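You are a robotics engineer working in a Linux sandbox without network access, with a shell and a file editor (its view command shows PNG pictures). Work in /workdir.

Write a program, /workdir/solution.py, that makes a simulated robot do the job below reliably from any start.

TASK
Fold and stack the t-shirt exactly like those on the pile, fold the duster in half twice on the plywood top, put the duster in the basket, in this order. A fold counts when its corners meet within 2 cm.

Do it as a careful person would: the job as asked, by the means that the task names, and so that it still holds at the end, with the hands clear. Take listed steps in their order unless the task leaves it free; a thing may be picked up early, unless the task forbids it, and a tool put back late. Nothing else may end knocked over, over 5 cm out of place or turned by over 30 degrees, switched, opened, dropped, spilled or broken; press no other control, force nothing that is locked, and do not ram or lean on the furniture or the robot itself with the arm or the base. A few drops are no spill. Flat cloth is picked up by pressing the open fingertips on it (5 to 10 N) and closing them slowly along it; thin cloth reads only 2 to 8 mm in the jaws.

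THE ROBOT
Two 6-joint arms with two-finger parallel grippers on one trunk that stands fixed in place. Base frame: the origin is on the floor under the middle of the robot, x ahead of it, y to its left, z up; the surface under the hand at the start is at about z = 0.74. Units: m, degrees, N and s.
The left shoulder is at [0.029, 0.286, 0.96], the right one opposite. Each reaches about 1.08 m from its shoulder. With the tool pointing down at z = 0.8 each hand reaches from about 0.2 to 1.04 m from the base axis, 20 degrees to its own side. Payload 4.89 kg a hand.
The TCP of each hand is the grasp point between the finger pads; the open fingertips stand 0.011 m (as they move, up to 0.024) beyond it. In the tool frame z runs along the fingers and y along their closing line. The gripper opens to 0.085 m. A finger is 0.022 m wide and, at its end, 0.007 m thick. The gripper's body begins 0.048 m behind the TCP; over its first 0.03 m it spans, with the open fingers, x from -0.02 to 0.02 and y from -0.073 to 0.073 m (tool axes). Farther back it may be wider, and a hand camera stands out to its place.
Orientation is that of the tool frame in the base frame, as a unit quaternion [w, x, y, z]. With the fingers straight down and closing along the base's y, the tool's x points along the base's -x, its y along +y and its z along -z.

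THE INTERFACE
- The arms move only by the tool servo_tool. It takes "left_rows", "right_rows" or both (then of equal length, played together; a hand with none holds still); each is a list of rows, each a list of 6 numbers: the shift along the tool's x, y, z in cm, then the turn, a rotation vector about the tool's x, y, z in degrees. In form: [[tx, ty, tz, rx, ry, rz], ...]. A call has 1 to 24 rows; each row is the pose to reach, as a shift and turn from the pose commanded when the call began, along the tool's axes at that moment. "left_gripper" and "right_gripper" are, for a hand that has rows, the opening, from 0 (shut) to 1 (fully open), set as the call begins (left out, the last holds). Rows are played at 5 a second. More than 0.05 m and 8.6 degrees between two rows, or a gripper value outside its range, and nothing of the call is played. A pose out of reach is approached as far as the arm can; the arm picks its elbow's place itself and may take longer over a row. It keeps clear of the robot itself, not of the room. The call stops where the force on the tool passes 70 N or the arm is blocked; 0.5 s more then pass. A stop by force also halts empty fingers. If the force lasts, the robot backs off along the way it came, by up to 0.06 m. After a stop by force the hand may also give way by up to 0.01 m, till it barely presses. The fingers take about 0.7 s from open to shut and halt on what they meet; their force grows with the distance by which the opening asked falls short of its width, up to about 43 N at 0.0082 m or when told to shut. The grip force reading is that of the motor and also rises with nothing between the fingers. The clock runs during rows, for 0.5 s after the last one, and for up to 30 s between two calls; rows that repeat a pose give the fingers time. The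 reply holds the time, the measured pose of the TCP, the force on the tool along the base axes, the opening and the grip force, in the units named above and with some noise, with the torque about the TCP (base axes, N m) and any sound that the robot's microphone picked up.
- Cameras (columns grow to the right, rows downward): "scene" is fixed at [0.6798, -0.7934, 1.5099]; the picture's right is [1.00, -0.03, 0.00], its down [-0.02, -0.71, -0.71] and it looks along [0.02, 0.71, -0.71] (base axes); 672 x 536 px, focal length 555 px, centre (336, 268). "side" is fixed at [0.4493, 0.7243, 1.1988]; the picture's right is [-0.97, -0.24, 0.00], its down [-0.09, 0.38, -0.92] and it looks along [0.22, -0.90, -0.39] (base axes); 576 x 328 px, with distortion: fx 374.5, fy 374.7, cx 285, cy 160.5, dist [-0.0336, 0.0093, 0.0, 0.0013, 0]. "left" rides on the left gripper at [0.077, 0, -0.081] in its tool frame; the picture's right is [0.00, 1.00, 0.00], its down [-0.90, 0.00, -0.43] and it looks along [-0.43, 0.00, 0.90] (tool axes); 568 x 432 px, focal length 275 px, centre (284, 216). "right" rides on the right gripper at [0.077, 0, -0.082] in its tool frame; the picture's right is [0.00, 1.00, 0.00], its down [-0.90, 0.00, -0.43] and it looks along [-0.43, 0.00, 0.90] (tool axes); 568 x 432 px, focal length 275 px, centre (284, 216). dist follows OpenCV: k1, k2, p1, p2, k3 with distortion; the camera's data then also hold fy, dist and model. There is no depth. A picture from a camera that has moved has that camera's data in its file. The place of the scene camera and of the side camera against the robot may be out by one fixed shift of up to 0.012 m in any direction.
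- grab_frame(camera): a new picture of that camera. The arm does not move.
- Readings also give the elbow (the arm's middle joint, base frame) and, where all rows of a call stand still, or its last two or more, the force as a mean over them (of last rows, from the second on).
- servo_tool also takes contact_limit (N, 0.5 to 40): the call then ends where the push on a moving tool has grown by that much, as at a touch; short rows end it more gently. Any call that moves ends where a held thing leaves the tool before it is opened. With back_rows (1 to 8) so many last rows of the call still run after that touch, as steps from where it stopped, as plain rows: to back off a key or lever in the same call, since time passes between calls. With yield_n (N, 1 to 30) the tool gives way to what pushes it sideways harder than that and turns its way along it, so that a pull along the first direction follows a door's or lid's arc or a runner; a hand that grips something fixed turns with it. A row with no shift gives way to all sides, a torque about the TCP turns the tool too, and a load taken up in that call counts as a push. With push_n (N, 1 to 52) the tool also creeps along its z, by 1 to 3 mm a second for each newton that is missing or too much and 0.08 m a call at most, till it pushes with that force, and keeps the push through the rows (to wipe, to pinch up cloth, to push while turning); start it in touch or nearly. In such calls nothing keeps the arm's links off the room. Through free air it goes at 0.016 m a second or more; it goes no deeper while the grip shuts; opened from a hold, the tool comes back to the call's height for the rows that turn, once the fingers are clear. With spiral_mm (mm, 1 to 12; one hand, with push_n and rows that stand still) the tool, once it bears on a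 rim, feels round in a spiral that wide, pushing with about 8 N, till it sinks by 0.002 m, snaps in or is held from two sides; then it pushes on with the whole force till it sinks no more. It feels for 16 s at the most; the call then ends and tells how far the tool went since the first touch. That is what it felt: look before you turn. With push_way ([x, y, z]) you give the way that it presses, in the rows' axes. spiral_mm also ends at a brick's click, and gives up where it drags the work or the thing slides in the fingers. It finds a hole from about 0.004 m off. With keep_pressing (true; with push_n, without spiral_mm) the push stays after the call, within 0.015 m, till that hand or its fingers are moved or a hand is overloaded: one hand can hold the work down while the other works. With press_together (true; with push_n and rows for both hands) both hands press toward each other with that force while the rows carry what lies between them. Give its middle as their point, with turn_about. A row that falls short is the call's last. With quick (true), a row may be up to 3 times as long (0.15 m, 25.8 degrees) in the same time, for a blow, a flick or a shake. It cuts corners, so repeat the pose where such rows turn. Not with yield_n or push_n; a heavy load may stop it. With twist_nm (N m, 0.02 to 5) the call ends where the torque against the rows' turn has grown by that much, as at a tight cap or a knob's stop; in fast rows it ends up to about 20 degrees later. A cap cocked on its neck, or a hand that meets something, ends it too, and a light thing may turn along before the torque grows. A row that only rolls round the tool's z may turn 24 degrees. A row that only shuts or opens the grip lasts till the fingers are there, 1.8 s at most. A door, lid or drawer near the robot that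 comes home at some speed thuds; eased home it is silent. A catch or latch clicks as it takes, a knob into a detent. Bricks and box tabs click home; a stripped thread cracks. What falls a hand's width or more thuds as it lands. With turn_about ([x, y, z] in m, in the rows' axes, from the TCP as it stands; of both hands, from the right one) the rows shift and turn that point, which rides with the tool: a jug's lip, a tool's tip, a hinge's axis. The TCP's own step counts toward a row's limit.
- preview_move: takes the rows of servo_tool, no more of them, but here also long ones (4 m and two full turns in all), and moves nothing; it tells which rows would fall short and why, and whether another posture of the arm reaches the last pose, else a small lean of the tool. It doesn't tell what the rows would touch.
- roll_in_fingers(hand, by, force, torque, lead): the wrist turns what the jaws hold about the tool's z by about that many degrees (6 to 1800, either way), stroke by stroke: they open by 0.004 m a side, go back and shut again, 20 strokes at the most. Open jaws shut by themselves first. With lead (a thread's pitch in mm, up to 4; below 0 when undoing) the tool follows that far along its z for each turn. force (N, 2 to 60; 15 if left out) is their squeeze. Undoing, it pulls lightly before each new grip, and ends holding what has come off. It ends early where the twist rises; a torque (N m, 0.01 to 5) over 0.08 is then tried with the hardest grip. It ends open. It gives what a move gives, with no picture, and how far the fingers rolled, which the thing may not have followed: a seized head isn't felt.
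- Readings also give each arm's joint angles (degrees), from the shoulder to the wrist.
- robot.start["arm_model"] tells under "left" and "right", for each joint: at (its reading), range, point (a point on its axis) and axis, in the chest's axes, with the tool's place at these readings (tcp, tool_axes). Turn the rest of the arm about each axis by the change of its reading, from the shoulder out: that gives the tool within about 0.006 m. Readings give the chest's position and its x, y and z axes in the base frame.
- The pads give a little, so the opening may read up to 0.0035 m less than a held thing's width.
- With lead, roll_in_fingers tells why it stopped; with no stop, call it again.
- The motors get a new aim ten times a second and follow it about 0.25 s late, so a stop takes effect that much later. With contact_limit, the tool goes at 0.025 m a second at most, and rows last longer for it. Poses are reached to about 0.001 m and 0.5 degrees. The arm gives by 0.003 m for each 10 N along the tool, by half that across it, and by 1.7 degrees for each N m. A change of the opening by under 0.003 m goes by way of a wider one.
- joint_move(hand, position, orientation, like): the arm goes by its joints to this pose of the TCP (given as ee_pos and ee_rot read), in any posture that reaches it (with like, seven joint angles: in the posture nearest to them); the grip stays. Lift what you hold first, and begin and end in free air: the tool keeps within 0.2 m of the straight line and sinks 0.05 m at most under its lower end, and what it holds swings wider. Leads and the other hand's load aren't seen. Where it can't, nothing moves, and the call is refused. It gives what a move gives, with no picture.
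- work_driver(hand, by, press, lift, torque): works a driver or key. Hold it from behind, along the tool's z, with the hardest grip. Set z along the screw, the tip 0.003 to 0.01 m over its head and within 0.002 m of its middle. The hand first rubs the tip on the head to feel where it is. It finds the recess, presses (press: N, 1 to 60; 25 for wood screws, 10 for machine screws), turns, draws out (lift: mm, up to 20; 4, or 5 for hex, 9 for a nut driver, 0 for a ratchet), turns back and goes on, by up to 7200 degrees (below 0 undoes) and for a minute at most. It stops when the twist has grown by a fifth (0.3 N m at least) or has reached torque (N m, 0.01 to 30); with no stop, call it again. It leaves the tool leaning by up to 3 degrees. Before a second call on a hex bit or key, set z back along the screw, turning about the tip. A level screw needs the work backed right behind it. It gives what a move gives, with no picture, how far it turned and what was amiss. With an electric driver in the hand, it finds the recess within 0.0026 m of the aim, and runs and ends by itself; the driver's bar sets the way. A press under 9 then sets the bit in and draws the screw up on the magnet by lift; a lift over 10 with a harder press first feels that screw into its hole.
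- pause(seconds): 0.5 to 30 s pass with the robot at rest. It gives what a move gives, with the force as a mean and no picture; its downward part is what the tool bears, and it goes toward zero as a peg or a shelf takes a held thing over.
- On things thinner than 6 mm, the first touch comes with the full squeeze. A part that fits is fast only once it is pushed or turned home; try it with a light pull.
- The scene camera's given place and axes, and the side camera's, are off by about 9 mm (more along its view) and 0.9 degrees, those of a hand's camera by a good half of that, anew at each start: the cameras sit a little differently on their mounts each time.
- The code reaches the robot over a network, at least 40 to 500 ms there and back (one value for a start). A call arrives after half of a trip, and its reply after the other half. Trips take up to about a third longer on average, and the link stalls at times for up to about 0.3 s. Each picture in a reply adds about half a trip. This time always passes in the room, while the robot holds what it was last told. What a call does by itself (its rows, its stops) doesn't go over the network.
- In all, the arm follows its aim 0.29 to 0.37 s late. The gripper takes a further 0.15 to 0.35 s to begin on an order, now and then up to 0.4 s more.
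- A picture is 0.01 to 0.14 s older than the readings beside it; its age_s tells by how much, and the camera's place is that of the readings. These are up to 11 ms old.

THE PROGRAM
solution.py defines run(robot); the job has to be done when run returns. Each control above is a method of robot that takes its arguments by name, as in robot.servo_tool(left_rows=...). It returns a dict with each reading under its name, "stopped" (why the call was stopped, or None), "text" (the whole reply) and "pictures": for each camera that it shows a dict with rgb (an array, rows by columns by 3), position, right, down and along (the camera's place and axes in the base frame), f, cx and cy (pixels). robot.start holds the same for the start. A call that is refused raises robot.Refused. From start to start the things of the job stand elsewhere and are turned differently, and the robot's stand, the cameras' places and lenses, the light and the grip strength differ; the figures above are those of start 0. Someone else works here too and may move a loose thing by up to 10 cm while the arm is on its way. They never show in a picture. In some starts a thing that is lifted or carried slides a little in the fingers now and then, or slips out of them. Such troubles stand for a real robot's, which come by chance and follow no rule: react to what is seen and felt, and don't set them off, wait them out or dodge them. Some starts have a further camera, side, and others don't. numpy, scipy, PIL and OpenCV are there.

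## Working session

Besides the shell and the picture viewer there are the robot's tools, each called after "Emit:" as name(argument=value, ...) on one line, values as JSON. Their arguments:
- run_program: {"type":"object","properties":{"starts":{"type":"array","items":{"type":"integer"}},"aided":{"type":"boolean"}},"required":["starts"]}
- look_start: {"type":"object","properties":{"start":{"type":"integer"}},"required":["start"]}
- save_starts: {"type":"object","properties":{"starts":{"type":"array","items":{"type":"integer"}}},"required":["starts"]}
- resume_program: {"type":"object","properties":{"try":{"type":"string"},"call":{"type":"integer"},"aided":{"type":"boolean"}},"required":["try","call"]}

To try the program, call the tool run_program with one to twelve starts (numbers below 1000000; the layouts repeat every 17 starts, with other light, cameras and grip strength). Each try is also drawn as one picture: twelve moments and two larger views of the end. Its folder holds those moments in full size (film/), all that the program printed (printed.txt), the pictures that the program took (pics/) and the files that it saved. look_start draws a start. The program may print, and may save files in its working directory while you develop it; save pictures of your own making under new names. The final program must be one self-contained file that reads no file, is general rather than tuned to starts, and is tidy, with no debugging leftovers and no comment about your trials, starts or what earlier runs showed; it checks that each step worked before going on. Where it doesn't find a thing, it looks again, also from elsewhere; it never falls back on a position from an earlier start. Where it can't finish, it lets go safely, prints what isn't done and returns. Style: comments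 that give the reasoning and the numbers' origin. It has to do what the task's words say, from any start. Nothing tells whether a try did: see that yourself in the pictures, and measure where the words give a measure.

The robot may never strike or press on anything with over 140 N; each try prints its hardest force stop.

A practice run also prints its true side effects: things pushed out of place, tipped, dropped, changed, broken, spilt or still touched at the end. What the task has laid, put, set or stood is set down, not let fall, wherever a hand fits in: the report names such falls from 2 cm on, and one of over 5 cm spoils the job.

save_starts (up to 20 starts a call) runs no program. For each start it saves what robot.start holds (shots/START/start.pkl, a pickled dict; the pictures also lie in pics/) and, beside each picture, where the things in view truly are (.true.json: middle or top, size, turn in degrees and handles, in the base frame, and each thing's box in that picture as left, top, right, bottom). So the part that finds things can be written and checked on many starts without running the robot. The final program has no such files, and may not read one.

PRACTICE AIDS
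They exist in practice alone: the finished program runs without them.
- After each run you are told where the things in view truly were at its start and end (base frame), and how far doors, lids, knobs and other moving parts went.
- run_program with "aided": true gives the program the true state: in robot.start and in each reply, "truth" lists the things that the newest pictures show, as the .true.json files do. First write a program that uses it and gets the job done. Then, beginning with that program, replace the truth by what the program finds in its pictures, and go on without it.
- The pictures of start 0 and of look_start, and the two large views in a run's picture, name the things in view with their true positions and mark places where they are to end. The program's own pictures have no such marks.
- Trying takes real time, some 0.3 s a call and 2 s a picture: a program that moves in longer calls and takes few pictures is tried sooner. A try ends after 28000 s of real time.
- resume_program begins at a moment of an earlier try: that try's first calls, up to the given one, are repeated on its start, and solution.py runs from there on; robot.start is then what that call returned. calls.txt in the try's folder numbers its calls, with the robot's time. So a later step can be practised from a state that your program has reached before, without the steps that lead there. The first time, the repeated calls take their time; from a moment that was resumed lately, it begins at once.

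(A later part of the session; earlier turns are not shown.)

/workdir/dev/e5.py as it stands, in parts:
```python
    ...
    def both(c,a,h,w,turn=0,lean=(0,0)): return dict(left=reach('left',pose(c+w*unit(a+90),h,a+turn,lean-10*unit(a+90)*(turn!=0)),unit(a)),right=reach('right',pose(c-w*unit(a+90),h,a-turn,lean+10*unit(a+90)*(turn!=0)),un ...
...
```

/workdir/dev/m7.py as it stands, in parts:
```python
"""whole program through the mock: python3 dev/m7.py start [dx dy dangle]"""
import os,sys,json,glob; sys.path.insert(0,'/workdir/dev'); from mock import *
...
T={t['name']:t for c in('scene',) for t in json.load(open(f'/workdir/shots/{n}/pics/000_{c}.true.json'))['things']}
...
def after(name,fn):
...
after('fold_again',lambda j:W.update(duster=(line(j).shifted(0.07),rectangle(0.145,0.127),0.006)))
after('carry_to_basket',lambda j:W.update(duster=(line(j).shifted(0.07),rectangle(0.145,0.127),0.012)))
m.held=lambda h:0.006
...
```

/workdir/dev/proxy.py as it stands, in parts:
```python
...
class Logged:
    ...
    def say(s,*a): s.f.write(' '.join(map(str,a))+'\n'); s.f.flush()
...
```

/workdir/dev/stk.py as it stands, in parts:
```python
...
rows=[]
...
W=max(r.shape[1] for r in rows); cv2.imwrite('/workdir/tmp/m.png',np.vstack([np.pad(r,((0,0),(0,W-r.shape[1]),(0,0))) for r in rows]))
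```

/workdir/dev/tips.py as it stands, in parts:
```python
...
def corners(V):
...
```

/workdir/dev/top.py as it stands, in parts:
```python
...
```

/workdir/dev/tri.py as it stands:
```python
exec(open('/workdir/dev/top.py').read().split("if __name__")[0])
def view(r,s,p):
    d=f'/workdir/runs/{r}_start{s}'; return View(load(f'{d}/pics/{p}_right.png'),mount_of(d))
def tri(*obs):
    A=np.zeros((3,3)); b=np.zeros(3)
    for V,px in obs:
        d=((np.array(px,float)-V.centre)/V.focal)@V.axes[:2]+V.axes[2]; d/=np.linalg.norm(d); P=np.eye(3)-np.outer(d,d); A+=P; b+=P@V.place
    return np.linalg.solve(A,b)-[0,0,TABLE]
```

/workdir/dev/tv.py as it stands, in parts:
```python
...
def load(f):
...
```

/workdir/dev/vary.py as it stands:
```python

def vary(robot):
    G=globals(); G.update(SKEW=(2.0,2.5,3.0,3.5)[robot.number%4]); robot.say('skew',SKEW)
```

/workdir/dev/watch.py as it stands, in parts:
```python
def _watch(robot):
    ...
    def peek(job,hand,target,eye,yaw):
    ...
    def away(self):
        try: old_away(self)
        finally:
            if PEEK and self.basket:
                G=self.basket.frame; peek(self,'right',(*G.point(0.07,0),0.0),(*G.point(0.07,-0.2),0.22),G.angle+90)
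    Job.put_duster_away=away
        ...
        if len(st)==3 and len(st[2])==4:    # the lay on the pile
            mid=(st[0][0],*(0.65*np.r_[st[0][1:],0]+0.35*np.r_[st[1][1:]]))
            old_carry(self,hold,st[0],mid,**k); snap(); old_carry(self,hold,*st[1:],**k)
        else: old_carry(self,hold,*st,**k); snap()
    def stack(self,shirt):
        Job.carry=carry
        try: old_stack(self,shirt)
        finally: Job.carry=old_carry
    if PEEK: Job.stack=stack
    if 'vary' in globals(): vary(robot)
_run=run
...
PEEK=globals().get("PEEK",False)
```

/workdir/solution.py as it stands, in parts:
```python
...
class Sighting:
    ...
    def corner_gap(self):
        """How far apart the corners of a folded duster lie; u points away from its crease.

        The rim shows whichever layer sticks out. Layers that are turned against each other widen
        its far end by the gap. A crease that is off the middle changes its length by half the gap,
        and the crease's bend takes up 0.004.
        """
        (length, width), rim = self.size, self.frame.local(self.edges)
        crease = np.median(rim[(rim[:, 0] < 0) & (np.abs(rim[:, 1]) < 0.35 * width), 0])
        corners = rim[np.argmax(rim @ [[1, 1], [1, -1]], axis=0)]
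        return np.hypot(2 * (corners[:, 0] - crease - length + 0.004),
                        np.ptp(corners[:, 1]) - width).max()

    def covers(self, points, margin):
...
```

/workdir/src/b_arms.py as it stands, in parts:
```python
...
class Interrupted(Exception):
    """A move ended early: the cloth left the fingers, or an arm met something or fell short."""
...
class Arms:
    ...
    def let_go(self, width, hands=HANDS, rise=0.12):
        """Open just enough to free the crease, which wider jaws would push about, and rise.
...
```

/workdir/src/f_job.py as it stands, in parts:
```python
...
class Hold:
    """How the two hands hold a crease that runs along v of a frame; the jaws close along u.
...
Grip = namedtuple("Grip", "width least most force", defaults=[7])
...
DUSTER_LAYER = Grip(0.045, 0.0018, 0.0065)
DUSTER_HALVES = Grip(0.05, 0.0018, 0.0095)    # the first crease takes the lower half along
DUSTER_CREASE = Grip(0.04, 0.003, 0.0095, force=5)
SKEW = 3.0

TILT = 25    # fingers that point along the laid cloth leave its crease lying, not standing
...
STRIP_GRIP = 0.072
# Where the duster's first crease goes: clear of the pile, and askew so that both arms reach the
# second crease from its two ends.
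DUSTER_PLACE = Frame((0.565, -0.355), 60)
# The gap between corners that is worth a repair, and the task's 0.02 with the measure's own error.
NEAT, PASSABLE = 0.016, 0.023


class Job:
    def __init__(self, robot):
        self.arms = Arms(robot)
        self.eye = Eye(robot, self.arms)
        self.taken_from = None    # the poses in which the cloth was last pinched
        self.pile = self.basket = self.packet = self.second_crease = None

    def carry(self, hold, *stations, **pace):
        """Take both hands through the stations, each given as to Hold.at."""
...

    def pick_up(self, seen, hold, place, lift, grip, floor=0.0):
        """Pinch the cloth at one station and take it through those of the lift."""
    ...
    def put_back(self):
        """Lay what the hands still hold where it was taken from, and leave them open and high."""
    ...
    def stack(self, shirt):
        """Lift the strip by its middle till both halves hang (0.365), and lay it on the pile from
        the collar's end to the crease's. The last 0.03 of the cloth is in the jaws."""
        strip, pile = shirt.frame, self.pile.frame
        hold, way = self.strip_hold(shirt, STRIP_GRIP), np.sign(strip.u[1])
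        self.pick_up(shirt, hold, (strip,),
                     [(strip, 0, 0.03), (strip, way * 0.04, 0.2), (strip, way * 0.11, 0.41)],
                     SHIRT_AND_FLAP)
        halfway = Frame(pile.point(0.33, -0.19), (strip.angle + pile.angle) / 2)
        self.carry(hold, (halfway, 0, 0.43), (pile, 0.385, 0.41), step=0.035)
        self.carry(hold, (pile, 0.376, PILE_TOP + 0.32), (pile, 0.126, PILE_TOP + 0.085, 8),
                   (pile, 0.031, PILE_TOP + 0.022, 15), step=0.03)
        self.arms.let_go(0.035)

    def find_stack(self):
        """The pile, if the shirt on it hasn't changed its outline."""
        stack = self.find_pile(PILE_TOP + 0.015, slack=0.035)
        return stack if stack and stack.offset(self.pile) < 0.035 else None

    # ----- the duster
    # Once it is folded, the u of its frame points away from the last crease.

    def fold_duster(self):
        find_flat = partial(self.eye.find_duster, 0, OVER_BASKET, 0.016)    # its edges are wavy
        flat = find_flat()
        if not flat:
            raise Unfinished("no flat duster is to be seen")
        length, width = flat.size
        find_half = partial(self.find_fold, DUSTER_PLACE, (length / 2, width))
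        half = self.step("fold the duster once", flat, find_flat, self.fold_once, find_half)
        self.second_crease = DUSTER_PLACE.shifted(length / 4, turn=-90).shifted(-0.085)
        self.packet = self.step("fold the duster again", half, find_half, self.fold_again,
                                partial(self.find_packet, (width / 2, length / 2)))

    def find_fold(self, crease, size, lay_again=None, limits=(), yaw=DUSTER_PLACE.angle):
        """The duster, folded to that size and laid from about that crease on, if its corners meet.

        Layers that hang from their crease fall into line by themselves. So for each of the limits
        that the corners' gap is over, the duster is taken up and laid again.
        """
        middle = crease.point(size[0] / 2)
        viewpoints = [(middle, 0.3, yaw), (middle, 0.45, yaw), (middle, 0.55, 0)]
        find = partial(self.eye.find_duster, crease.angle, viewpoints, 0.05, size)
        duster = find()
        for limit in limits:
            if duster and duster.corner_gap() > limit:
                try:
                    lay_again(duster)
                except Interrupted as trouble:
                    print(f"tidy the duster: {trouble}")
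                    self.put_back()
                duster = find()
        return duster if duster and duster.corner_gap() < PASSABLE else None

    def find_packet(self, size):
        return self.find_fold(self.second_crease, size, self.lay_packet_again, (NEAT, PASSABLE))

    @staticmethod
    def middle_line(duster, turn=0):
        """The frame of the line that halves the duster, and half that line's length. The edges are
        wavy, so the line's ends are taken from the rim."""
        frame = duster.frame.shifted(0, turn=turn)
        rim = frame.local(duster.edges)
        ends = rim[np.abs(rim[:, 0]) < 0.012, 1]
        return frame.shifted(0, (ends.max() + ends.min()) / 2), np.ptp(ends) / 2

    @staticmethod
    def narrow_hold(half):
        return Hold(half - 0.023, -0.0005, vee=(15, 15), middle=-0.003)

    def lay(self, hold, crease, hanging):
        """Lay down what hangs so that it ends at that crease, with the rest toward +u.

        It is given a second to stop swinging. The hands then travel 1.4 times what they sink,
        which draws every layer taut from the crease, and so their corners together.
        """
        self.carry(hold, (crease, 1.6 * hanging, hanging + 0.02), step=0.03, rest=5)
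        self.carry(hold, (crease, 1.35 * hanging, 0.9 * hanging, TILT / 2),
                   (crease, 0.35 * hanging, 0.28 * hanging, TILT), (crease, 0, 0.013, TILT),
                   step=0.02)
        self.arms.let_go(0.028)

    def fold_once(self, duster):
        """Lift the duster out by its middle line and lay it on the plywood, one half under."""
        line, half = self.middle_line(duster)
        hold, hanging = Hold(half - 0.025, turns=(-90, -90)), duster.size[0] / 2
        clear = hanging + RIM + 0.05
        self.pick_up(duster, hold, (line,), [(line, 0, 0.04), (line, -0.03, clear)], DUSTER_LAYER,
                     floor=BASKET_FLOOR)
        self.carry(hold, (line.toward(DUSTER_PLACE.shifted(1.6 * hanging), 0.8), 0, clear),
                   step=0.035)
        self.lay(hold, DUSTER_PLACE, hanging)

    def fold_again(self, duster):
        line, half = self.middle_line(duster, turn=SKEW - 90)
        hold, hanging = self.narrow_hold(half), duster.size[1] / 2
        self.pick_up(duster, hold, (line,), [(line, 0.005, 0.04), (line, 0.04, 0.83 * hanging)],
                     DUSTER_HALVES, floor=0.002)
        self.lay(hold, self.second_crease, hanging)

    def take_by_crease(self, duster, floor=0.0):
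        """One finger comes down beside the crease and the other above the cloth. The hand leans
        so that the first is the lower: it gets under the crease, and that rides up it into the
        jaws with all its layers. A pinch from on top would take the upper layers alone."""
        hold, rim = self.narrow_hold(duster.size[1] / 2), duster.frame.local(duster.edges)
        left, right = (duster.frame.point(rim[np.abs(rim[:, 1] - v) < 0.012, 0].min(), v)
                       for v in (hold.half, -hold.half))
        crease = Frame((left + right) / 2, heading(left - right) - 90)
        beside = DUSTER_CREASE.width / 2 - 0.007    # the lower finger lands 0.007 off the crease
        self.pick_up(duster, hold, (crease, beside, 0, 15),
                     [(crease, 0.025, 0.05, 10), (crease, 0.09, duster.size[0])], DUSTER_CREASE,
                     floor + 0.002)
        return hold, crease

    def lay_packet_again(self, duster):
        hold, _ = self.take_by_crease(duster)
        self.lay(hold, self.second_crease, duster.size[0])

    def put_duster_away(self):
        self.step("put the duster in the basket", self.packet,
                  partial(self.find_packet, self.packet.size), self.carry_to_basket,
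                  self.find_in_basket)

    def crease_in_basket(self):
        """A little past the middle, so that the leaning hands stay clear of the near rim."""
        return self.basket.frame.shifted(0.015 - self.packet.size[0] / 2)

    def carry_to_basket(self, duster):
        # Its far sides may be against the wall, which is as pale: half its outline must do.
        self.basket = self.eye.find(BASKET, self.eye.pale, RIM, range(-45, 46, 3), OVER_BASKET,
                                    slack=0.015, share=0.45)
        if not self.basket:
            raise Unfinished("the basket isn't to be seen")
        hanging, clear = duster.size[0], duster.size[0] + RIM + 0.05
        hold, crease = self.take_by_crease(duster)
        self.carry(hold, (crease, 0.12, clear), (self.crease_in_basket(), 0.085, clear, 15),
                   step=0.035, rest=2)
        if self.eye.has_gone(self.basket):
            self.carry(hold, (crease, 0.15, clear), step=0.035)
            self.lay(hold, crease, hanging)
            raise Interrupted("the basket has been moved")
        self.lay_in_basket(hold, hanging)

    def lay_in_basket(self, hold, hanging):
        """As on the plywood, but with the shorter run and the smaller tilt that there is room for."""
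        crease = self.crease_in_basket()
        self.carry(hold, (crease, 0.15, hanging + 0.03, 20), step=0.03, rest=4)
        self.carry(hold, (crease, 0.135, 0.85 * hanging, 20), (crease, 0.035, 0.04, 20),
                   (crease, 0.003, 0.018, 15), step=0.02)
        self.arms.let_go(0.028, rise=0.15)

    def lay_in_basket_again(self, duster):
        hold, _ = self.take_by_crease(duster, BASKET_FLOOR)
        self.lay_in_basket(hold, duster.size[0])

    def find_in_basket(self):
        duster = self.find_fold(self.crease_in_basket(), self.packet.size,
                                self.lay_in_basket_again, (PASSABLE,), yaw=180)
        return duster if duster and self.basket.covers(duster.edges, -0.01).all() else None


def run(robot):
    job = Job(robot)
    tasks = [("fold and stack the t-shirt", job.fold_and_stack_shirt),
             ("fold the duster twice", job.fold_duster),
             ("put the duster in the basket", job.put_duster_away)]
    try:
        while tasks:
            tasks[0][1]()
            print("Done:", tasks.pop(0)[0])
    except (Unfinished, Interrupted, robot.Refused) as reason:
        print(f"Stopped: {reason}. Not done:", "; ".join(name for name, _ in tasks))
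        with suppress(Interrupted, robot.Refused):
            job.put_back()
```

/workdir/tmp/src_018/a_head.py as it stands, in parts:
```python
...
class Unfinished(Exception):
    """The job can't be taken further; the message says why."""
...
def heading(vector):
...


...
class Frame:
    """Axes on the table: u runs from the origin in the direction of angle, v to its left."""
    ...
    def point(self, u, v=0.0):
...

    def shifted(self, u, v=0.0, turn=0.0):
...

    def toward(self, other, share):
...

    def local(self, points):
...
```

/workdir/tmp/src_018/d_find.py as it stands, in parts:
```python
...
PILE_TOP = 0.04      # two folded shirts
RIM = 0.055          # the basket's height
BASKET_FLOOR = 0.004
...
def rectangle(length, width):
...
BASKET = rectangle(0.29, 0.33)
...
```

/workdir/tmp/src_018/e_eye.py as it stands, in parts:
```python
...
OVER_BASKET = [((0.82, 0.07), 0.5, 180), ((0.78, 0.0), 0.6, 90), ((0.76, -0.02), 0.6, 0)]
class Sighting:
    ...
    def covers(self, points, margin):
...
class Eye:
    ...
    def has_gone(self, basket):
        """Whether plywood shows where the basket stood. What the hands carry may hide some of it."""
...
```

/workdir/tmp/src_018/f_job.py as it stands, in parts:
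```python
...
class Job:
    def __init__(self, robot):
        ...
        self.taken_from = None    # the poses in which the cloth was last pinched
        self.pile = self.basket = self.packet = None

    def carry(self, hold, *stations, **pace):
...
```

View /workdir/tmp/m.png

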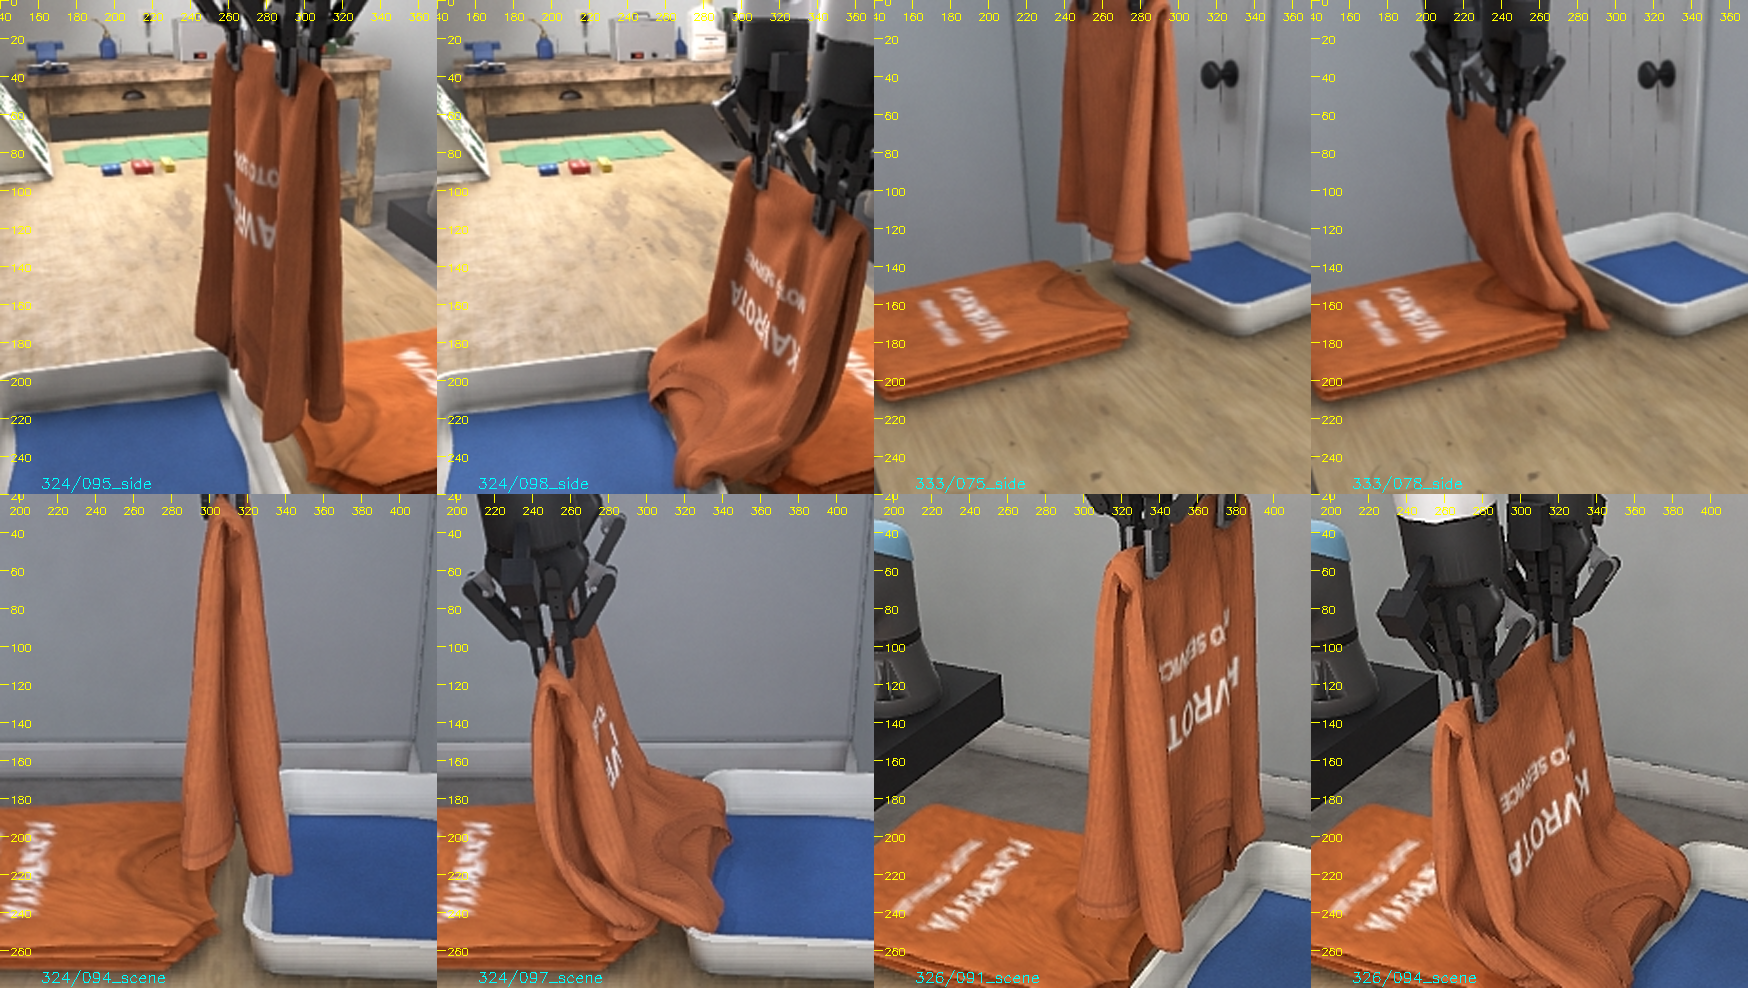

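```bash
cd /workdir && cp -r src tmp/src_020
python3 - <<'E'
def edit(p,pairs):
    s=open(p).read()
    for a,b in pairs:
        assert s.count(a)==1,(a,s.count(a)); s=s.replace(a,b)
    open(p,'w').write(s)
edit('src/e_eye.py',[('''        its far end by the gap. A crease that is off the middle changes its length by half the gap,
        and the crease's bend takes up 0.004.
''','''        its far end by the gap, and a crease that is off the middle lengthens it by half the gap.
'''),('''        corners = rim[np.argmax(rim @ [[1, 1], [1, -1]], axis=0)]
        return np.hypot(2 * (corners[:, 0] - crease - length + 0.004),
                        np.ptp(corners[:, 1]) - width).max()
''','''        corners = rim[np.argmax(rim @ [[1, 1], [1, -1]], axis=0), 0]
        far_end = rim[rim[:, 0] > corners.min() - 0.02, 1]
        return np.hypot(2 * (corners - crease - length), np.ptp(far_end) - width).max()
''')])
edit('src/f_job.py',[
('''DUSTER_HALVES = Grip(0.05, 0.0018, 0.0095)    # the first crease takes the lower half along
DUSTER_CREASE = Grip(0.04, 0.003, 0.0095, force=5)
SKEW = 3.0
''','''DUSTER_HALVES = Grip(0.05, 0.0018, 0.012)    # the first crease takes the lower half along
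DUSTER_SIDE = Grip(0.046, 0.0018, 0.014, force=5)
DRAG, SIDE_TILT = 0.05, 15
'''),
('''# Where the duster's first crease goes: clear of the pile, and askew so that both arms reach the
# second crease from its two ends.
DUSTER_PLACE = Frame((0.565, -0.355), 60)
# The gap between corners that is worth a repair, and the task's 0.02 with the measure's own error.
NEAT, PASSABLE = 0.016, 0.023
''','''# Where the duster is folded: clear of the pile, and askew so that the arms reach both creases.
HALF_PLACE = Frame((0.596, -0.301), 60)
PACKET_PLACE = HALF_PLACE.shifted(0, turn=-90)
CORNER_GAP = 0.02    # what the task allows
'''),
("        self.pile = self.basket = self.packet = self.second_crease = None\n","        self.pile = self.basket = self.packet = None\n"),
('''        halfway = Frame(pile.point(0.33, -0.19), (strip.angle + pile.angle) / 2)
        self.carry(hold, (halfway, 0, 0.43), (pile, 0.385, 0.41), step=0.035)
        self.carry(hold, (pile, 0.376, PILE_TOP + 0.32), (pile, 0.126, PILE_TOP + 0.085, 8),
''','''        halfway = Frame(pile.point(0.33, -0.19), (strip.angle + pile.angle) / 2)
        self.carry(hold, (halfway, 0, 0.43), (pile, 0.395 + DRAG, 0.42), step=0.035)
        self.carry(hold, (pile, 0.376 + DRAG, PILE_TOP + 0.325),
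                   (pile, 0.126 + 0.4 * DRAG, PILE_TOP + 0.085, 8),
'''),
])
s=open('src/f_job.py').read()
a=s.index("    # ----- the duster"); b=s.index("def run(robot):")
s=s[:a]+'''    # ----- the duster
    # Once it is folded, the u of its frame points away from the last crease. Folded twice it is a
    # packet, with both halves of the first crease along its side toward -v.

    def fold_duster(self):
        find_flat = partial(self.eye.find_duster, 0, OVER_BASKET, 0.016)    # its edges are wavy
        flat = find_flat()
        if not flat:
            raise Unfinished("no flat duster is to be seen")
        length, width = flat.size
        find_half = partial(self.find_fold, HALF_PLACE, (length / 2, width))
        half = self.step("fold the duster once", flat, find_flat, self.fold_once, find_half)
        self.packet = self.step("fold the duster again", half, find_half, self.fold_again,
                                partial(self.find_packet, (width / 2, length / 2)))

    def find_fold(self, place, size, lay_again=None, yaw=HALF_PLACE.angle):
        """The duster, folded to that size and lying about at that place, if its corners meet.

        Layers that hang from their crease fall into line by themselves, so a packet that is untidy
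        is laid again. In the end 0.003 is allowed for the error of measuring.
        """
        viewpoints = [(place.origin, 0.3, yaw), (place.origin, 0.45, yaw), (place.origin, 0.55, 0)]
        find = partial(self.eye.find_duster, place.angle, viewpoints, 0.05, size)
        duster = find()
        for _ in range(2):
            if lay_again and duster and duster.corner_gap() > CORNER_GAP:
                try:
                    lay_again(duster)
                except Interrupted as trouble:
                    print(f"tidy the duster: {trouble}")
                    self.put_back()
                duster = find()
        return duster if duster and duster.corner_gap() < CORNER_GAP + 0.003 else None

    def find_packet(self, size):
        return self.find_fold(PACKET_PLACE, size, self.lay_packet_again)

    @staticmethod
    def middle_line(duster, turn=0):
        """The frame of the line that halves the duster, and half that line's length. The edges are
        wavy, so the line's ends are taken from the rim."""
        frame = duster.frame.shifted(0, turn=turn)
        rim = frame.local(duster.edges)
        ends = rim[np.abs(rim[:, 0]) < 0.012, 1]
        return frame.shifted(0, (ends.max() + ends.min()) / 2), np.ptp(ends) / 2

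    @staticmethod
    def narrow_hold(half, left, right):
        """Hold a short crease, this far inside its two ends."""
        return Hold(half - (left + right) / 2, -0.0005, vee=(15, 15), middle=(right - left) / 2)

    def lay(self, hold, place, hanging):
        """Lay down what hangs, with its middle at that place and its crease toward -u.

        It is given a second to stop swinging. The hands then travel 1.4 times what they sink,
        which draws every layer taut from the crease, and so their corners together.
        """
        crease = place.shifted(-hanging / 2)
        self.carry(hold, (crease, 1.6 * hanging, hanging + 0.02), step=0.03, rest=5)
        self.carry(hold, (crease, 1.35 * hanging, 0.9 * hanging, TILT / 2),
                   (crease, 0.35 * hanging, 0.28 * hanging, TILT), (crease, 0, 0.013, TILT),
                   step=0.02)
        self.arms.let_go(0.028)

    def fold_once(self, duster):
        """Lift the duster out by its middle line and lay it on the plywood, one half under."""
        line, half = self.middle_line(duster)
        hold, hanging = Hold(half - 0.025, turns=(-90, -90)), duster.size[0] / 2
        clear = hanging + RIM + 0.05
        self.pick_up(duster, hold, (line,), [(line, 0, 0.04), (line, -0.03, clear)], DUSTER_LAYER,
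                     floor=BASKET_FLOOR)
        self.carry(hold, (line.toward(HALF_PLACE.shifted(hanging), 0.8), 0, clear), step=0.035)
        self.lay(hold, HALF_PLACE, hanging)

    def fold_again(self, duster):
        """The left hand is at the open edges, and needs more room there to catch both."""
        line, half = self.middle_line(duster, turn=-90)
        hold, hanging = self.narrow_hold(half, 0.026, 0.02), duster.size[1] / 2
        self.pick_up(duster, hold, (line,), [(line, 0.005, 0.04), (line, 0.04, 0.83 * hanging)],
                     DUSTER_HALVES, floor=0.002)
        self.lay(hold, PACKET_PLACE, hanging)

    def take_packet(self, duster, floor=0.0):
        """Take both halves of the first crease, so that they can't shift against each other.

        One finger comes down beside them and the other above the cloth. The hand leans so that the
        first is the lower: the creases ride up it into the jaws. A pinch from on top would take
        the upper layers alone.
        """
        frame = duster.frame.shifted(0, turn=90)
        hold, rim = self.narrow_hold(duster.size[0] / 2, 0.022, 0.028), frame.local(duster.edges)
        left, right = (frame.point(rim[np.abs(rim[:, 1] - v) < 0.012, 0].min(), v)
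                       for v in (hold.half, -hold.half))
        side = Frame((left + right) / 2, heading(left - right) - 90)
        beside = DUSTER_SIDE.width / 2 - 0.007    # the lower finger lands 0.007 off the crease
        self.pick_up(duster, hold, (side, beside, 0, SIDE_TILT),
                     [(side, 0.025, 0.05, 10), (side, 0.09, duster.size[1])], DUSTER_SIDE,
                     floor + 0.002)
        return hold, side

    def lay_packet_again(self, duster):
        hold, _ = self.take_packet(duster)
        self.lay(hold, PACKET_PLACE.shifted(0, turn=90), duster.size[1])

    def put_duster_away(self):
        self.step("put the duster in the basket", self.packet,
                  partial(self.find_packet, self.packet.size), self.carry_to_basket,
                  self.find_in_basket)

    def carry_to_basket(self, duster):
        # Its far sides may be against the wall, which is as pale: half its outline must do.
        self.basket = self.eye.find(BASKET, self.eye.pale, RIM, range(-45, 46, 3), OVER_BASKET,
                                    slack=0.015, share=0.45)
        if not self.basket:
            raise Unfinished("the basket isn't to be seen")
        hanging, clear = duster.size[1], duster.size[1] + RIM + 0.05
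        hold, side = self.take_packet(duster)
        self.carry(hold, (side, 0.12, clear), (self.basket.frame, 0.03, clear, 15), step=0.035,
                   rest=2)
        if self.eye.has_gone(self.basket):
            self.carry(hold, (side, 0.15, clear), step=0.035)
            self.lay(hold, PACKET_PLACE.shifted(0, turn=90), hanging)
            raise Interrupted("the basket has been moved")
        self.lay_in_basket(hold, hanging)

    def lay_in_basket(self, hold, hanging):
        """As on the plywood, but with the shorter run and the smaller tilt that there is room for.
        It ends a little past the middle, so that the leaning hands stay clear of the near rim."""
        crease = self.basket.frame.shifted(0.01 - hanging / 2)
        self.carry(hold, (crease, 0.15, hanging + 0.03, 20), step=0.03, rest=4)
        self.carry(hold, (crease, 0.135, 0.85 * hanging, 20), (crease, 0.035, 0.04, 20),
                   (crease, 0.003, 0.018, 15), step=0.02)
        self.arms.let_go(0.028, rise=0.15)

    def lay_in_basket_again(self, duster):
        hold, _ = self.take_packet(duster, BASKET_FLOOR)
        self.lay_in_basket(hold, duster.size[1])

    def find_in_basket(self):
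        duster = self.find_fold(self.basket.frame.shifted(0, turn=-90), self.packet.size,
                                self.lay_in_basket_again, yaw=180)
        return duster if duster and self.basket.covers(duster.edges, -0.01).all() else None


'''+s[b:]
open('src/f_job.py','w').write(s)
edit('dev/watch.py',[("G=self.basket.frame; peek(self,'right',(*G.point(0.07,0),0.0),(*G.point(0.07,-0.2),0.22),G.angle+90)","G=self.basket.frame.shifted(0,turn=-90); peek(self,'right',(*G.point(0.06,0),0.0),(*G.point(0.06,-0.19),0.24),G.angle+90)"),
("    if PEEK: Job.stack=stack\n","    if globals().get('SNAP'): Job.stack=stack\n")])
open('dev/vary.py','w').write('''
def vary(robot):
    w,t,d={0:(0.046,15,0.05),1:(0.04,15,0.035),2:(0.052,15,0.065),3:(0.046,20,0.05)}[robot.number%4]
    globals().update(DUSTER_SIDE=DUSTER_SIDE._replace(width=w),SIDE_TILT=t,DRAG=d); robot.say('vary',w,t,d)
''')
edit('dev/m7.py',[("after('carry_to_basket',lambda j:W.update(duster=(line(j).shifted(0.07),rectangle(0.145,0.127),0.012)))","after('carry_to_basket',lambda j:W.update(duster=(line(j).shifted(0.07),rectangle(0.127,0.145),0.012)))")])
E
dev/build.sh dev/proxy.py dev/peek.py dev/vary.py dev/watch.py && (python3 dev/m7.py 0 > tmp/o0.txt 2>&1 & python3 dev/m7.py 3 > tmp/o1.txt 2>&1 & wait; for i in 0 1; do echo == $i; grep -A40 -m1 "fold_once\|fold_again\|take_packet\|peek\|Done" tmp/o$i.txt | cut -c1-150; done)
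```

```text
built
== 0
#110 [10s t=230.0] take_packet/pick_up/go | l [0.495, -0.308, 0.854] | r [0.588, -0.362, 0.854]
      !! range right: [ -17.   20.    0.  112.  120.   72. -169.] [56, 56, 0, 54, 117, 110, 25.0] [-17, 20, 0, 112, 120, 72, -169.0]
#112 [10s t=231.7] new/pinch/go | l [0.495, -0.308, 0.78] | r [0.588, -0.362, 0.78]
      !! range right: [ -17.   28.    0.  115.  131.   72. -169.] [56, 60, 0, 56, 124, 110, 25.0] [-17, 28, 0, 115, 131, 72, -169.0]
#113 [10s t=233.2] pick_up/new/pinch push | l [0.495, -0.309, 0.771] | r [0.588, -0.362, 0.771]
      !! range right: [ -17.   29.    0.  115.  132.   72. -169.] [56, 61, 0, 56, 125, 110, 25.0] [-17, 29, 0, 115, 132, 72, -169.0]
#114 [10s t=234.3] pick_up/new/pinch push | l [0.495, -0.309, 0.771] | r [0.588, -0.362, 0.771]
      !! range right: [ -17.   29.    0.  115.  132.   72. -169.] [56, 61, 0, 56, 125, 110, 25.0] [-17, 29, 0, 115, 132, 72, -169.0]
#115 [10s t=235.4] pick_up/new/pinch shut | l [0.495, -0.309, 0.771] | r [0.588, -0.362, 0.771]
      !! range right: [ -17.   29.    0.  115.  132.   72. -169.] [56, 61, 0, 56, 125, 110, 25.0] [-17, 29, 0, 115, 132, 72, -169.0]
#116 [10s t=237.3] pick_up/carry/go | l [0.534, -0.24, 0.891] | r [0.628, -0.292, 0.891]
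      !! range right: [ -14.   25.    0.  111.  124.   76. -166.] [46, 44, 0, 72, 130, 94, 16.0] [-3, 25, 0, 95, 107, 83, -155.0]
Done: fold and stack the t-shirt
Done: fold the duster twice
Done: put the duster in the basket
time 263 calls 96
== 1
#117 [10s t=241.5] take_packet/pick_up/go | l [0.495, -0.31, 0.854] | r [0.587, -0.364, 0.854]
      !! range right: [ -19.   19.    0.  114.  121.   68. -172.] [57, 58, 0, 50, 112, 115, 27.0] [-19, 19, 0, 114, 121, 68, -172.0]
#119 [10s t=243.2] new/pinch/go | l [0.495, -0.31, 0.78] | r [0.587, -0.364, 0.78]
      !! range right: [ -19.   28.    0.  116.  132.   68. -172.] [57, 63, 0, 52, 119, 115, 27.0] [-19, 28, 0, 116, 132, 68, -172.0]
#120 [10s t=244.7] pick_up/new/pinch push | l [0.495, -0.311, 0.771] | r [0.587, -0.363, 0.771]
      !! range right: [ -19.   29.    0.  117.  133.   68. -172.] [57, 63, 0, 52, 120, 115, 27.0] [-19, 29, 0, 117, 133, 68, -172.0]
#121 [10s t=245.8] pick_up/new/pinch push | l [0.495, -0.311, 0.771] | r [0.587, -0.363, 0.771]
      !! range right: [ -19.   29.    0.  117.  133.   68. -172.] [57, 63, 0, 52, 120, 115, 27.0] [-19, 29, 0, 117, 133, 68, -172.0]
#122 [10s t=246.9] pick_up/new/pinch shut | l [0.495, -0.311, 0.771] | r [0.587, -0.363, 0.771]
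      !! range right: [ -19.   29.    0.  117.  133.   68. -172.] [57, 63, 0, 52, 120, 115, 27.0] [-19, 29, 0, 117, 133, 68, -172.0]
#123 [10s t=248.8] pick_up/carry/go | l [0.535, -0.24, 0.892] | r [0.627, -0.292, 0.892]
      !! range right: [ -14.   25.    0.  111.  124.   76. -166.] [46, 44, 0, 72, 130, 94, 16.0] [-3, 25, 0, 95, 107, 83, -155.0]
Done: fold and stack the t-shirt
Done: fold the duster twice
Done: put the duster in the basket
time 275 calls 103
```

```bash
cd /workdir && sed -i 's/^PACKET_PLACE = .*/PACKET_PLACE = Frame(HALF_PLACE.origin, -45)/' src/f_job.py && cat >> dev/vary.py <<'E'
    old=Job.fold_duster
    def fold(self):
        old(self); self.lay_packet_again(self.packet); self.packet=self.find_packet(self.packet.size) or self.packet
    Job.fold_duster=fold
E
dev/build.sh dev/proxy.py dev/peek.py dev/vary.py dev/watch.py && cat > tmp/p.py <<'E'
s=open('/workdir/dev/m7.py').read()
if 'lay_packet_again' not in s:
    s=s.replace("after('carry_to_basket'","after('lay_packet_again',lambda j:W.update(duster=(line(j).shifted(0.06),rectangle(0.127,0.145),0.006)))\nafter('carry_to_basket'"); open('/workdir/dev/m7.py','w').write(s)
E
python3 tmp/p.py; (python3 dev/m7.py 0 > tmp/o0.txt 2>&1 & python3 dev/m7.py 3 > tmp/o1.txt 2>&1 & wait; for i in 0 1; do echo == $i; grep -A40 -m1 "fold_once\|fold_again\|take_packet\|peek\|Done" tmp/o$i.txt | cut -c1-150; done);  python3 -c "print([(n,n%17,n%4) for n in range(340,362)])"; for i in $(seq 0 16); do python3 -c "
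import json;T={t['name']:t for t in json.load(open('/workdir/shots/$i/pics/000_scene.true.json'))['things']};print($i,T['wash basket']['top'][0],end='; ')"; done
```

```text
built
== 0
Done: fold and stack the t-shirt
Done: fold the duster twice
Done: put the duster in the basket
time 289 calls 107
== 1
Done: fold and stack the t-shirt
Done: fold the duster twice
Done: put the duster in the basket
time 302 calls 114
[(340, 0, 0), (341, 1, 1), (342, 2, 2), (343, 3, 3), (344, 4, 0), (345, 5, 1), (346, 6, 2), (347, 7, 3), (348, 8, 0), (349, 9, 1), (350, 10, 2), (351, 11, 3), (352, 12, 0), (353, 13, 1), (354, 14, 2), (355, 15, 3), (356, 16, 0), (357, 0, 1), (358, 1, 2), (359, 2, 3), (360, 3, 0), (361, 4, 1)]
0 0.832; 1 0.802; 2 0.846; 3 0.792; 4 0.819; 5 0.827; 6 0.817; 7 0.832; 8 0.853; 9 0.804; 10 0.828; 11 0.808; 12 0.844; 13 0.805; 14 0.818; 15 0.785; 16 0.785; 
```

Emit:
run_program(starts=[356,353,358,355])

```text
start 356: the program ran to its end; ended at 472 s after 206 calls; force stops 0; side effects: none; picture: runs/021_start356/film.png
truly, at the start (base frame, m): orange t-shirt middle [0.597, -0.475, 0.742]; duster middle [0.784, 0.098, 0.745]; plywood top top [0.63, -0.675, 0.74], turned -90.0 degrees; wash basket top [0.785, 0.097, 0.744], turned -90.0 degrees; folded orange t-shirt middle [0.434, 0.091, 0.769], turned -89.0 degrees; folded orange t-shirt middle [0.451, 0.096, 0.749], turned -91.0 degrees; basket middle [0.785, 0.097, 0.767], turned -90.0 degrees
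truly, at the end (base frame, m): orange t-shirt middle [0.419, 0.09, 0.791]; duster middle [0.586, -0.318, 0.751]; plywood top top [0.63, -0.675, 0.74], turned -90.0 degrees; wash basket top [0.785, 0.097, 0.744], turned -90.0 degrees; basket middle [0.785, 0.097, 0.767], turned -90.0 degrees; light switch rocker middle [1.034, 0.0, 1.193], turned to 7.0 degrees (shut -7.0, open 7.0); folded orange t-shirt middle [0.433, 0.091, 0.769], turned -89.0 degrees; folded orange t-shirt middle [0.451, 0.096, 0.749], turned -91.0 degrees
truly, parts that move: light switch rocker turns from -7 (shut) to 7 (open) degrees: 7 at the start, 7 to 7 on the way, 7 at the end
Done: fold and stack the t-shirt
Done: fold the duster twice
put the duster in the basket: the fingers get no hold of the cloth
Stopped: couldn't put the duster in the basket. Not done: put the duster in the basket

start 353: the program ran to its end; ended at 410 s after 174 calls; force stops 0; side effects: none; picture: runs/021_start353/film.png
truly, at the start (base frame, m): orange t-shirt middle [0.593, -0.445, 0.742]; duster middle [0.804, 0.083, 0.745]; plywood top top [0.63, -0.675, 0.74], turned -90.0 degrees; wash basket top [0.805, 0.082, 0.744], turned -89.0 degrees; folded orange t-shirt middle [0.434, 0.091, 0.769], turned -89.0 degrees; folded orange t-shirt middle [0.451, 0.096, 0.749], turned -91.0 degrees
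truly, at the end (base frame, m): orange t-shirt middle [0.421, 0.097, 0.792]; duster middle [0.574, -0.289, 0.752]; plywood top top [0.63, -0.675, 0.74], turned -90.0 degrees; wash basket top [0.805, 0.082, 0.744], turned -89.0 degrees; basket middle [0.805, 0.082, 0.767], turned -89.0 degrees; light switch rocker middle [1.034, 0.0, 1.193], turned to 7.0 degrees (shut -7.0, open 7.0); folded orange t-shirt middle [0.433, 0.091, 0.769], turned -89.0 degrees; folded orange t-shirt middle [0.451, 0.096, 0.749], turned -91.0 degrees
truly, parts that move: light switch rocker turns from -7 (shut) to 7 (open) degrees: 7 at the start, 7 to 7 on the way, 7 at the end
Done: fold and stack the t-shirt
tidy the duster: the fingers get no hold of the cloth
Done: fold the duster twice
put the duster in the basket: the cloth has been moved
Stopped: couldn't put the duster in the basket. Not done: put the duster in the basket

start 358: the program ran to its end; ended at 400 s after 145 calls; force stops 0; side effects: none; picture: runs/021_start358/film.png
truly, at the start (base frame, m): orange t-shirt middle [0.595, -0.475, 0.742]; duster middle [0.802, 0.1, 0.745]; plywood top top [0.63, -0.675, 0.74], turned -90.0 degrees; wash basket top [0.803, 0.099, 0.744], turned -94.0 degrees; folded orange t-shirt middle [0.434, 0.091, 0.769], turned -89.0 degrees; folded orange t-shirt middle [0.451, 0.096, 0.749], turned -91.0 degrees; basket middle [0.803, 0.099, 0.767], turned -94.0 degrees
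truly, at the end (base frame, m): orange t-shirt middle [0.426, 0.091, 0.791]; duster middle [0.575, -0.305, 0.752]; plywood top top [0.63, -0.675, 0.74], turned -90.0 degrees; wash basket top [0.803, 0.099, 0.744], turned -94.0 degrees; folded orange t-shirt middle [0.433, 0.091, 0.769], turned -89.0 degrees; folded orange t-shirt middle [0.451, 0.096, 0.749], turned -91.0 degrees
truly, parts that move: light switch rocker turns from -7 (shut) to 7 (open) degrees: 7 at the start, 7 to 7 on the way, 7 at the end
Done: fold and stack the t-shirt
fold the duster again: it doesn't lie as it should
Stopped: couldn't fold the duster again. Not done: fold the duster twice; put the duster in the basket

start 355: the program ran to its end; ended at 348 s after 138 calls; force stops 0; side effects: none; picture: runs/021_start355/film.png
truly, at the start (base frame, m): orange t-shirt middle [0.597, -0.475, 0.742]; duster middle [0.784, 0.099, 0.745]; plywood top top [0.63, -0.675, 0.74], turned -90.0 degrees; wash basket top [0.785, 0.097, 0.744], turned -90.0 degrees; folded orange t-shirt middle [0.433, 0.091, 0.769], turned -89.0 degrees; folded orange t-shirt middle [0.451, 0.096, 0.749], turned -91.0 degrees; basket middle [0.785, 0.097, 0.767], turned -90.0 degrees
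truly, at the end (base frame, m): orange t-shirt middle [0.421, 0.089, 0.791]; duster middle [0.588, -0.286, 0.744]; plywood top top [0.63, -0.675, 0.74], turned -90.0 degrees; wash basket top [0.785, 0.097, 0.744], turned -90.0 degrees; folded orange t-shirt middle [0.433, 0.091, 0.769], turned -89.0 degrees; folded orange t-shirt middle [0.451, 0.096, 0.749], turned -91.0 degrees
truly, parts that move: light switch rocker turns from -7 (shut) to 7 (open) degrees: 7 at the start, 7 to 7 on the way, 7 at the end
Done: fold and stack the t-shirt
Stopped: the fingers get no hold of the cloth. Not done: fold the duster twice; put the duster in the basket
```

```bash
cd /workdir && for d in runs/021_start*; do echo == $d; grep -v '^#' $d/log.txt | grep -v "has_moved: False\|calibrate\|PRINT Done\|  find: \|has_gone: F" | sed -E 's/size \[[^]]*\] //; s/worst \[[^]]*\]//; s/^ +//' | cut -c1-110 | tr '\n' ';'; echo; done; python3 dev/cg.py 021; python3 dev/tips.py 021; python3 dev/pk.py 021 250
```

```text
== runs/021_start353
vary 0.04 15 0.035;pinch: [0.0038, 0.0035];pinch: [0.0051, 0.0039];pinch: [0.0071, 0.0064];find_duster: [0.807, 0.082] 0.8  gap 0.008;pinch: [0.0028, 0.0031];find_duster: [0.588, -0.32] 60.0  gap 0.012;pinch: [0.005, 0.0064];find_duster: [0.579, -0.289] -43.5  gap 0.027;pinch: [0.0028, 0.0001];pinch: [0.0028, 0.0];pinch: [0.0028, 0.0006];PRINT tidy the duster: the fingers get no hold of the cloth;find_duster: [0.576, -0.294] -51.3  gap 0.011;pinch: [0.0035, 0.0039];find_duster: [0.581, -0.299] -44.3  gap 0.039;pinch: [0.0033, 0.002];find_duster: None;has_moved: True;PRINT put the duster in the basket: the cloth has been moved;find_duster: None;PRINT Stopped: couldn't put the duster in the basket. Not done: put the duster in the basket;
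== runs/021_start355
vary 0.046 20 0.05;pinch: [0.0038, 0.0037];pinch: [0.0031, 0.0042];pinch: [0.004, 0.005];pinch: [0.0068, 0.0071];find_duster: [0.787, 0.096] -1.7  gap 0.008;pinch: [0.0027, 0.0026];find_duster: [0.585, -0.318] 59.4  gap 0.008;pinch: [0.007, 0.0069];find_duster: [0.585, -0.291] -45.7  gap 0.019;pinch: [0.0069, 0.0001];pinch: [0.0067, 0.0];pinch: [0.0067, 0.0008];PRINT Stopped: the fingers get no hold of the cloth. Not done: fold the duster twice; put the duster in the ba;
== runs/021_start356
vary 0.046 15 0.05;pinch: [0.0043, 0.0036];pinch: [0.0043, 0.0035];pinch: [0.0058, 0.0053];pinch: [0.0073, 0.0086];find_duster: [0.79, 0.097] -2.1  gap 0.011;pinch: [0.0029, 0.0028];find_duster: [0.592, -0.316] 57.7  gap 0.010;pinch: [0.0025, 0.0061];find_duster: [0.581, -0.29] -48.0  gap 0.038;pinch: [0.0041, 0.0042];find_duster: [0.586, -0.308] -41.9  gap 0.024;pinch: [0.0076, 0.0081];find_duster: [0.577, -0.318] -42.1  gap 0.019;pinch: [0.0032, 0.0062];find_duster: None;pinch: [0.0033, 0.0002];pinch: [0.0033, 0.0001];pinch: [0.0033, 0.0];PRINT put the duster in the basket: the fingers get no hold of the cloth;find_duster: [0.561, -0.277] -64.8  gap 0.124;pinch: [0.0023, 0.002];find_duster: None;PRINT Stopped: couldn't put the duster in the basket. Not done: put the duster in the basket;
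== runs/021_start358
vary 0.052 15 0.065;pinch: [0.0057, 0.0035];pinch: [0.0032, 0.0037];pinch: [0.0033, 0.0043];pinch: [0.0081, 0.0071];find_duster: [0.805, 0.097] -6.9  gap 0.007;pinch: [0.0028, 0.0028];find_duster: [0.584, -0.319] 58.0  gap 0.011;pinch: [0.0049, 0.0037];find_duster: [0.583, -0.286] -45.8  gap 0.022;pinch: [0.0038, 0.003];find_duster: [0.571, -0.316] -53.5  gap 0.033;pinch: [0.0065, 0.0023];find_duster: [0.586, -0.308] -42.2  gap 0.052;PRINT fold the duster again: it doesn't lie as it should;find_duster: None;PRINT Stopped: couldn't fold the duster again. Not done: fold the duster twice; put the duster in the basket;
021_start353 109S u[-12, -10] v0 g12 | 126P u[-1, -22] v14 g27 | 153P u[-6, -10] v3 g12 | 172P u[21, 36] v13 g39
021_start355 125S u[-8, -2] v-2 g8 | 141P u[0, -11] v14 g19
021_start356 123S u[-11, 8] v-2 g11 | 140P u[-7, -15] v33 g38 | 155P u[1, -3] v18 g23 | 170P u[19, -1] v-11 g20 | 221P u[112, 125] v-5 g125
021_start358 124S u[-11, -9] v2 g11 | 140P u[-2, -18] v11 g21 | 155P u[33, 9] v-20 g34 | 170P u[26, 53] v-6 g53
353 153 table  (65,-66,1) (76,51,6) (69,64,3)
355 141 table  (65,-70,2) (70,-52,20) (70,52,18) (70,69,6)
356 170 table  (78,56,3) (32,89,2)
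```

View /workdir/tmp/m.png

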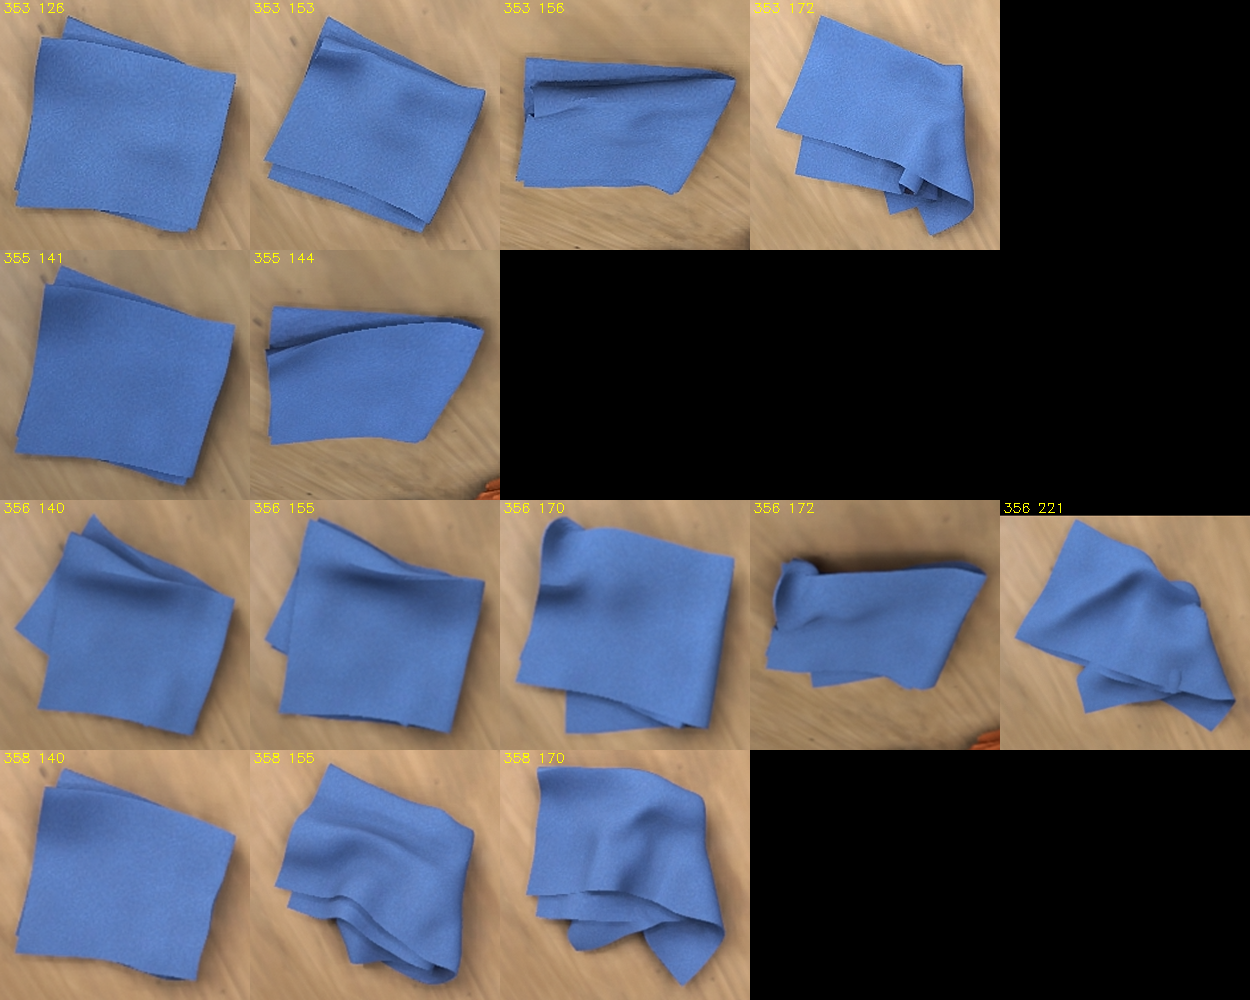

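```bash
cd /workdir; python3 dev/stk.py 021
```

```text
(no output)
```

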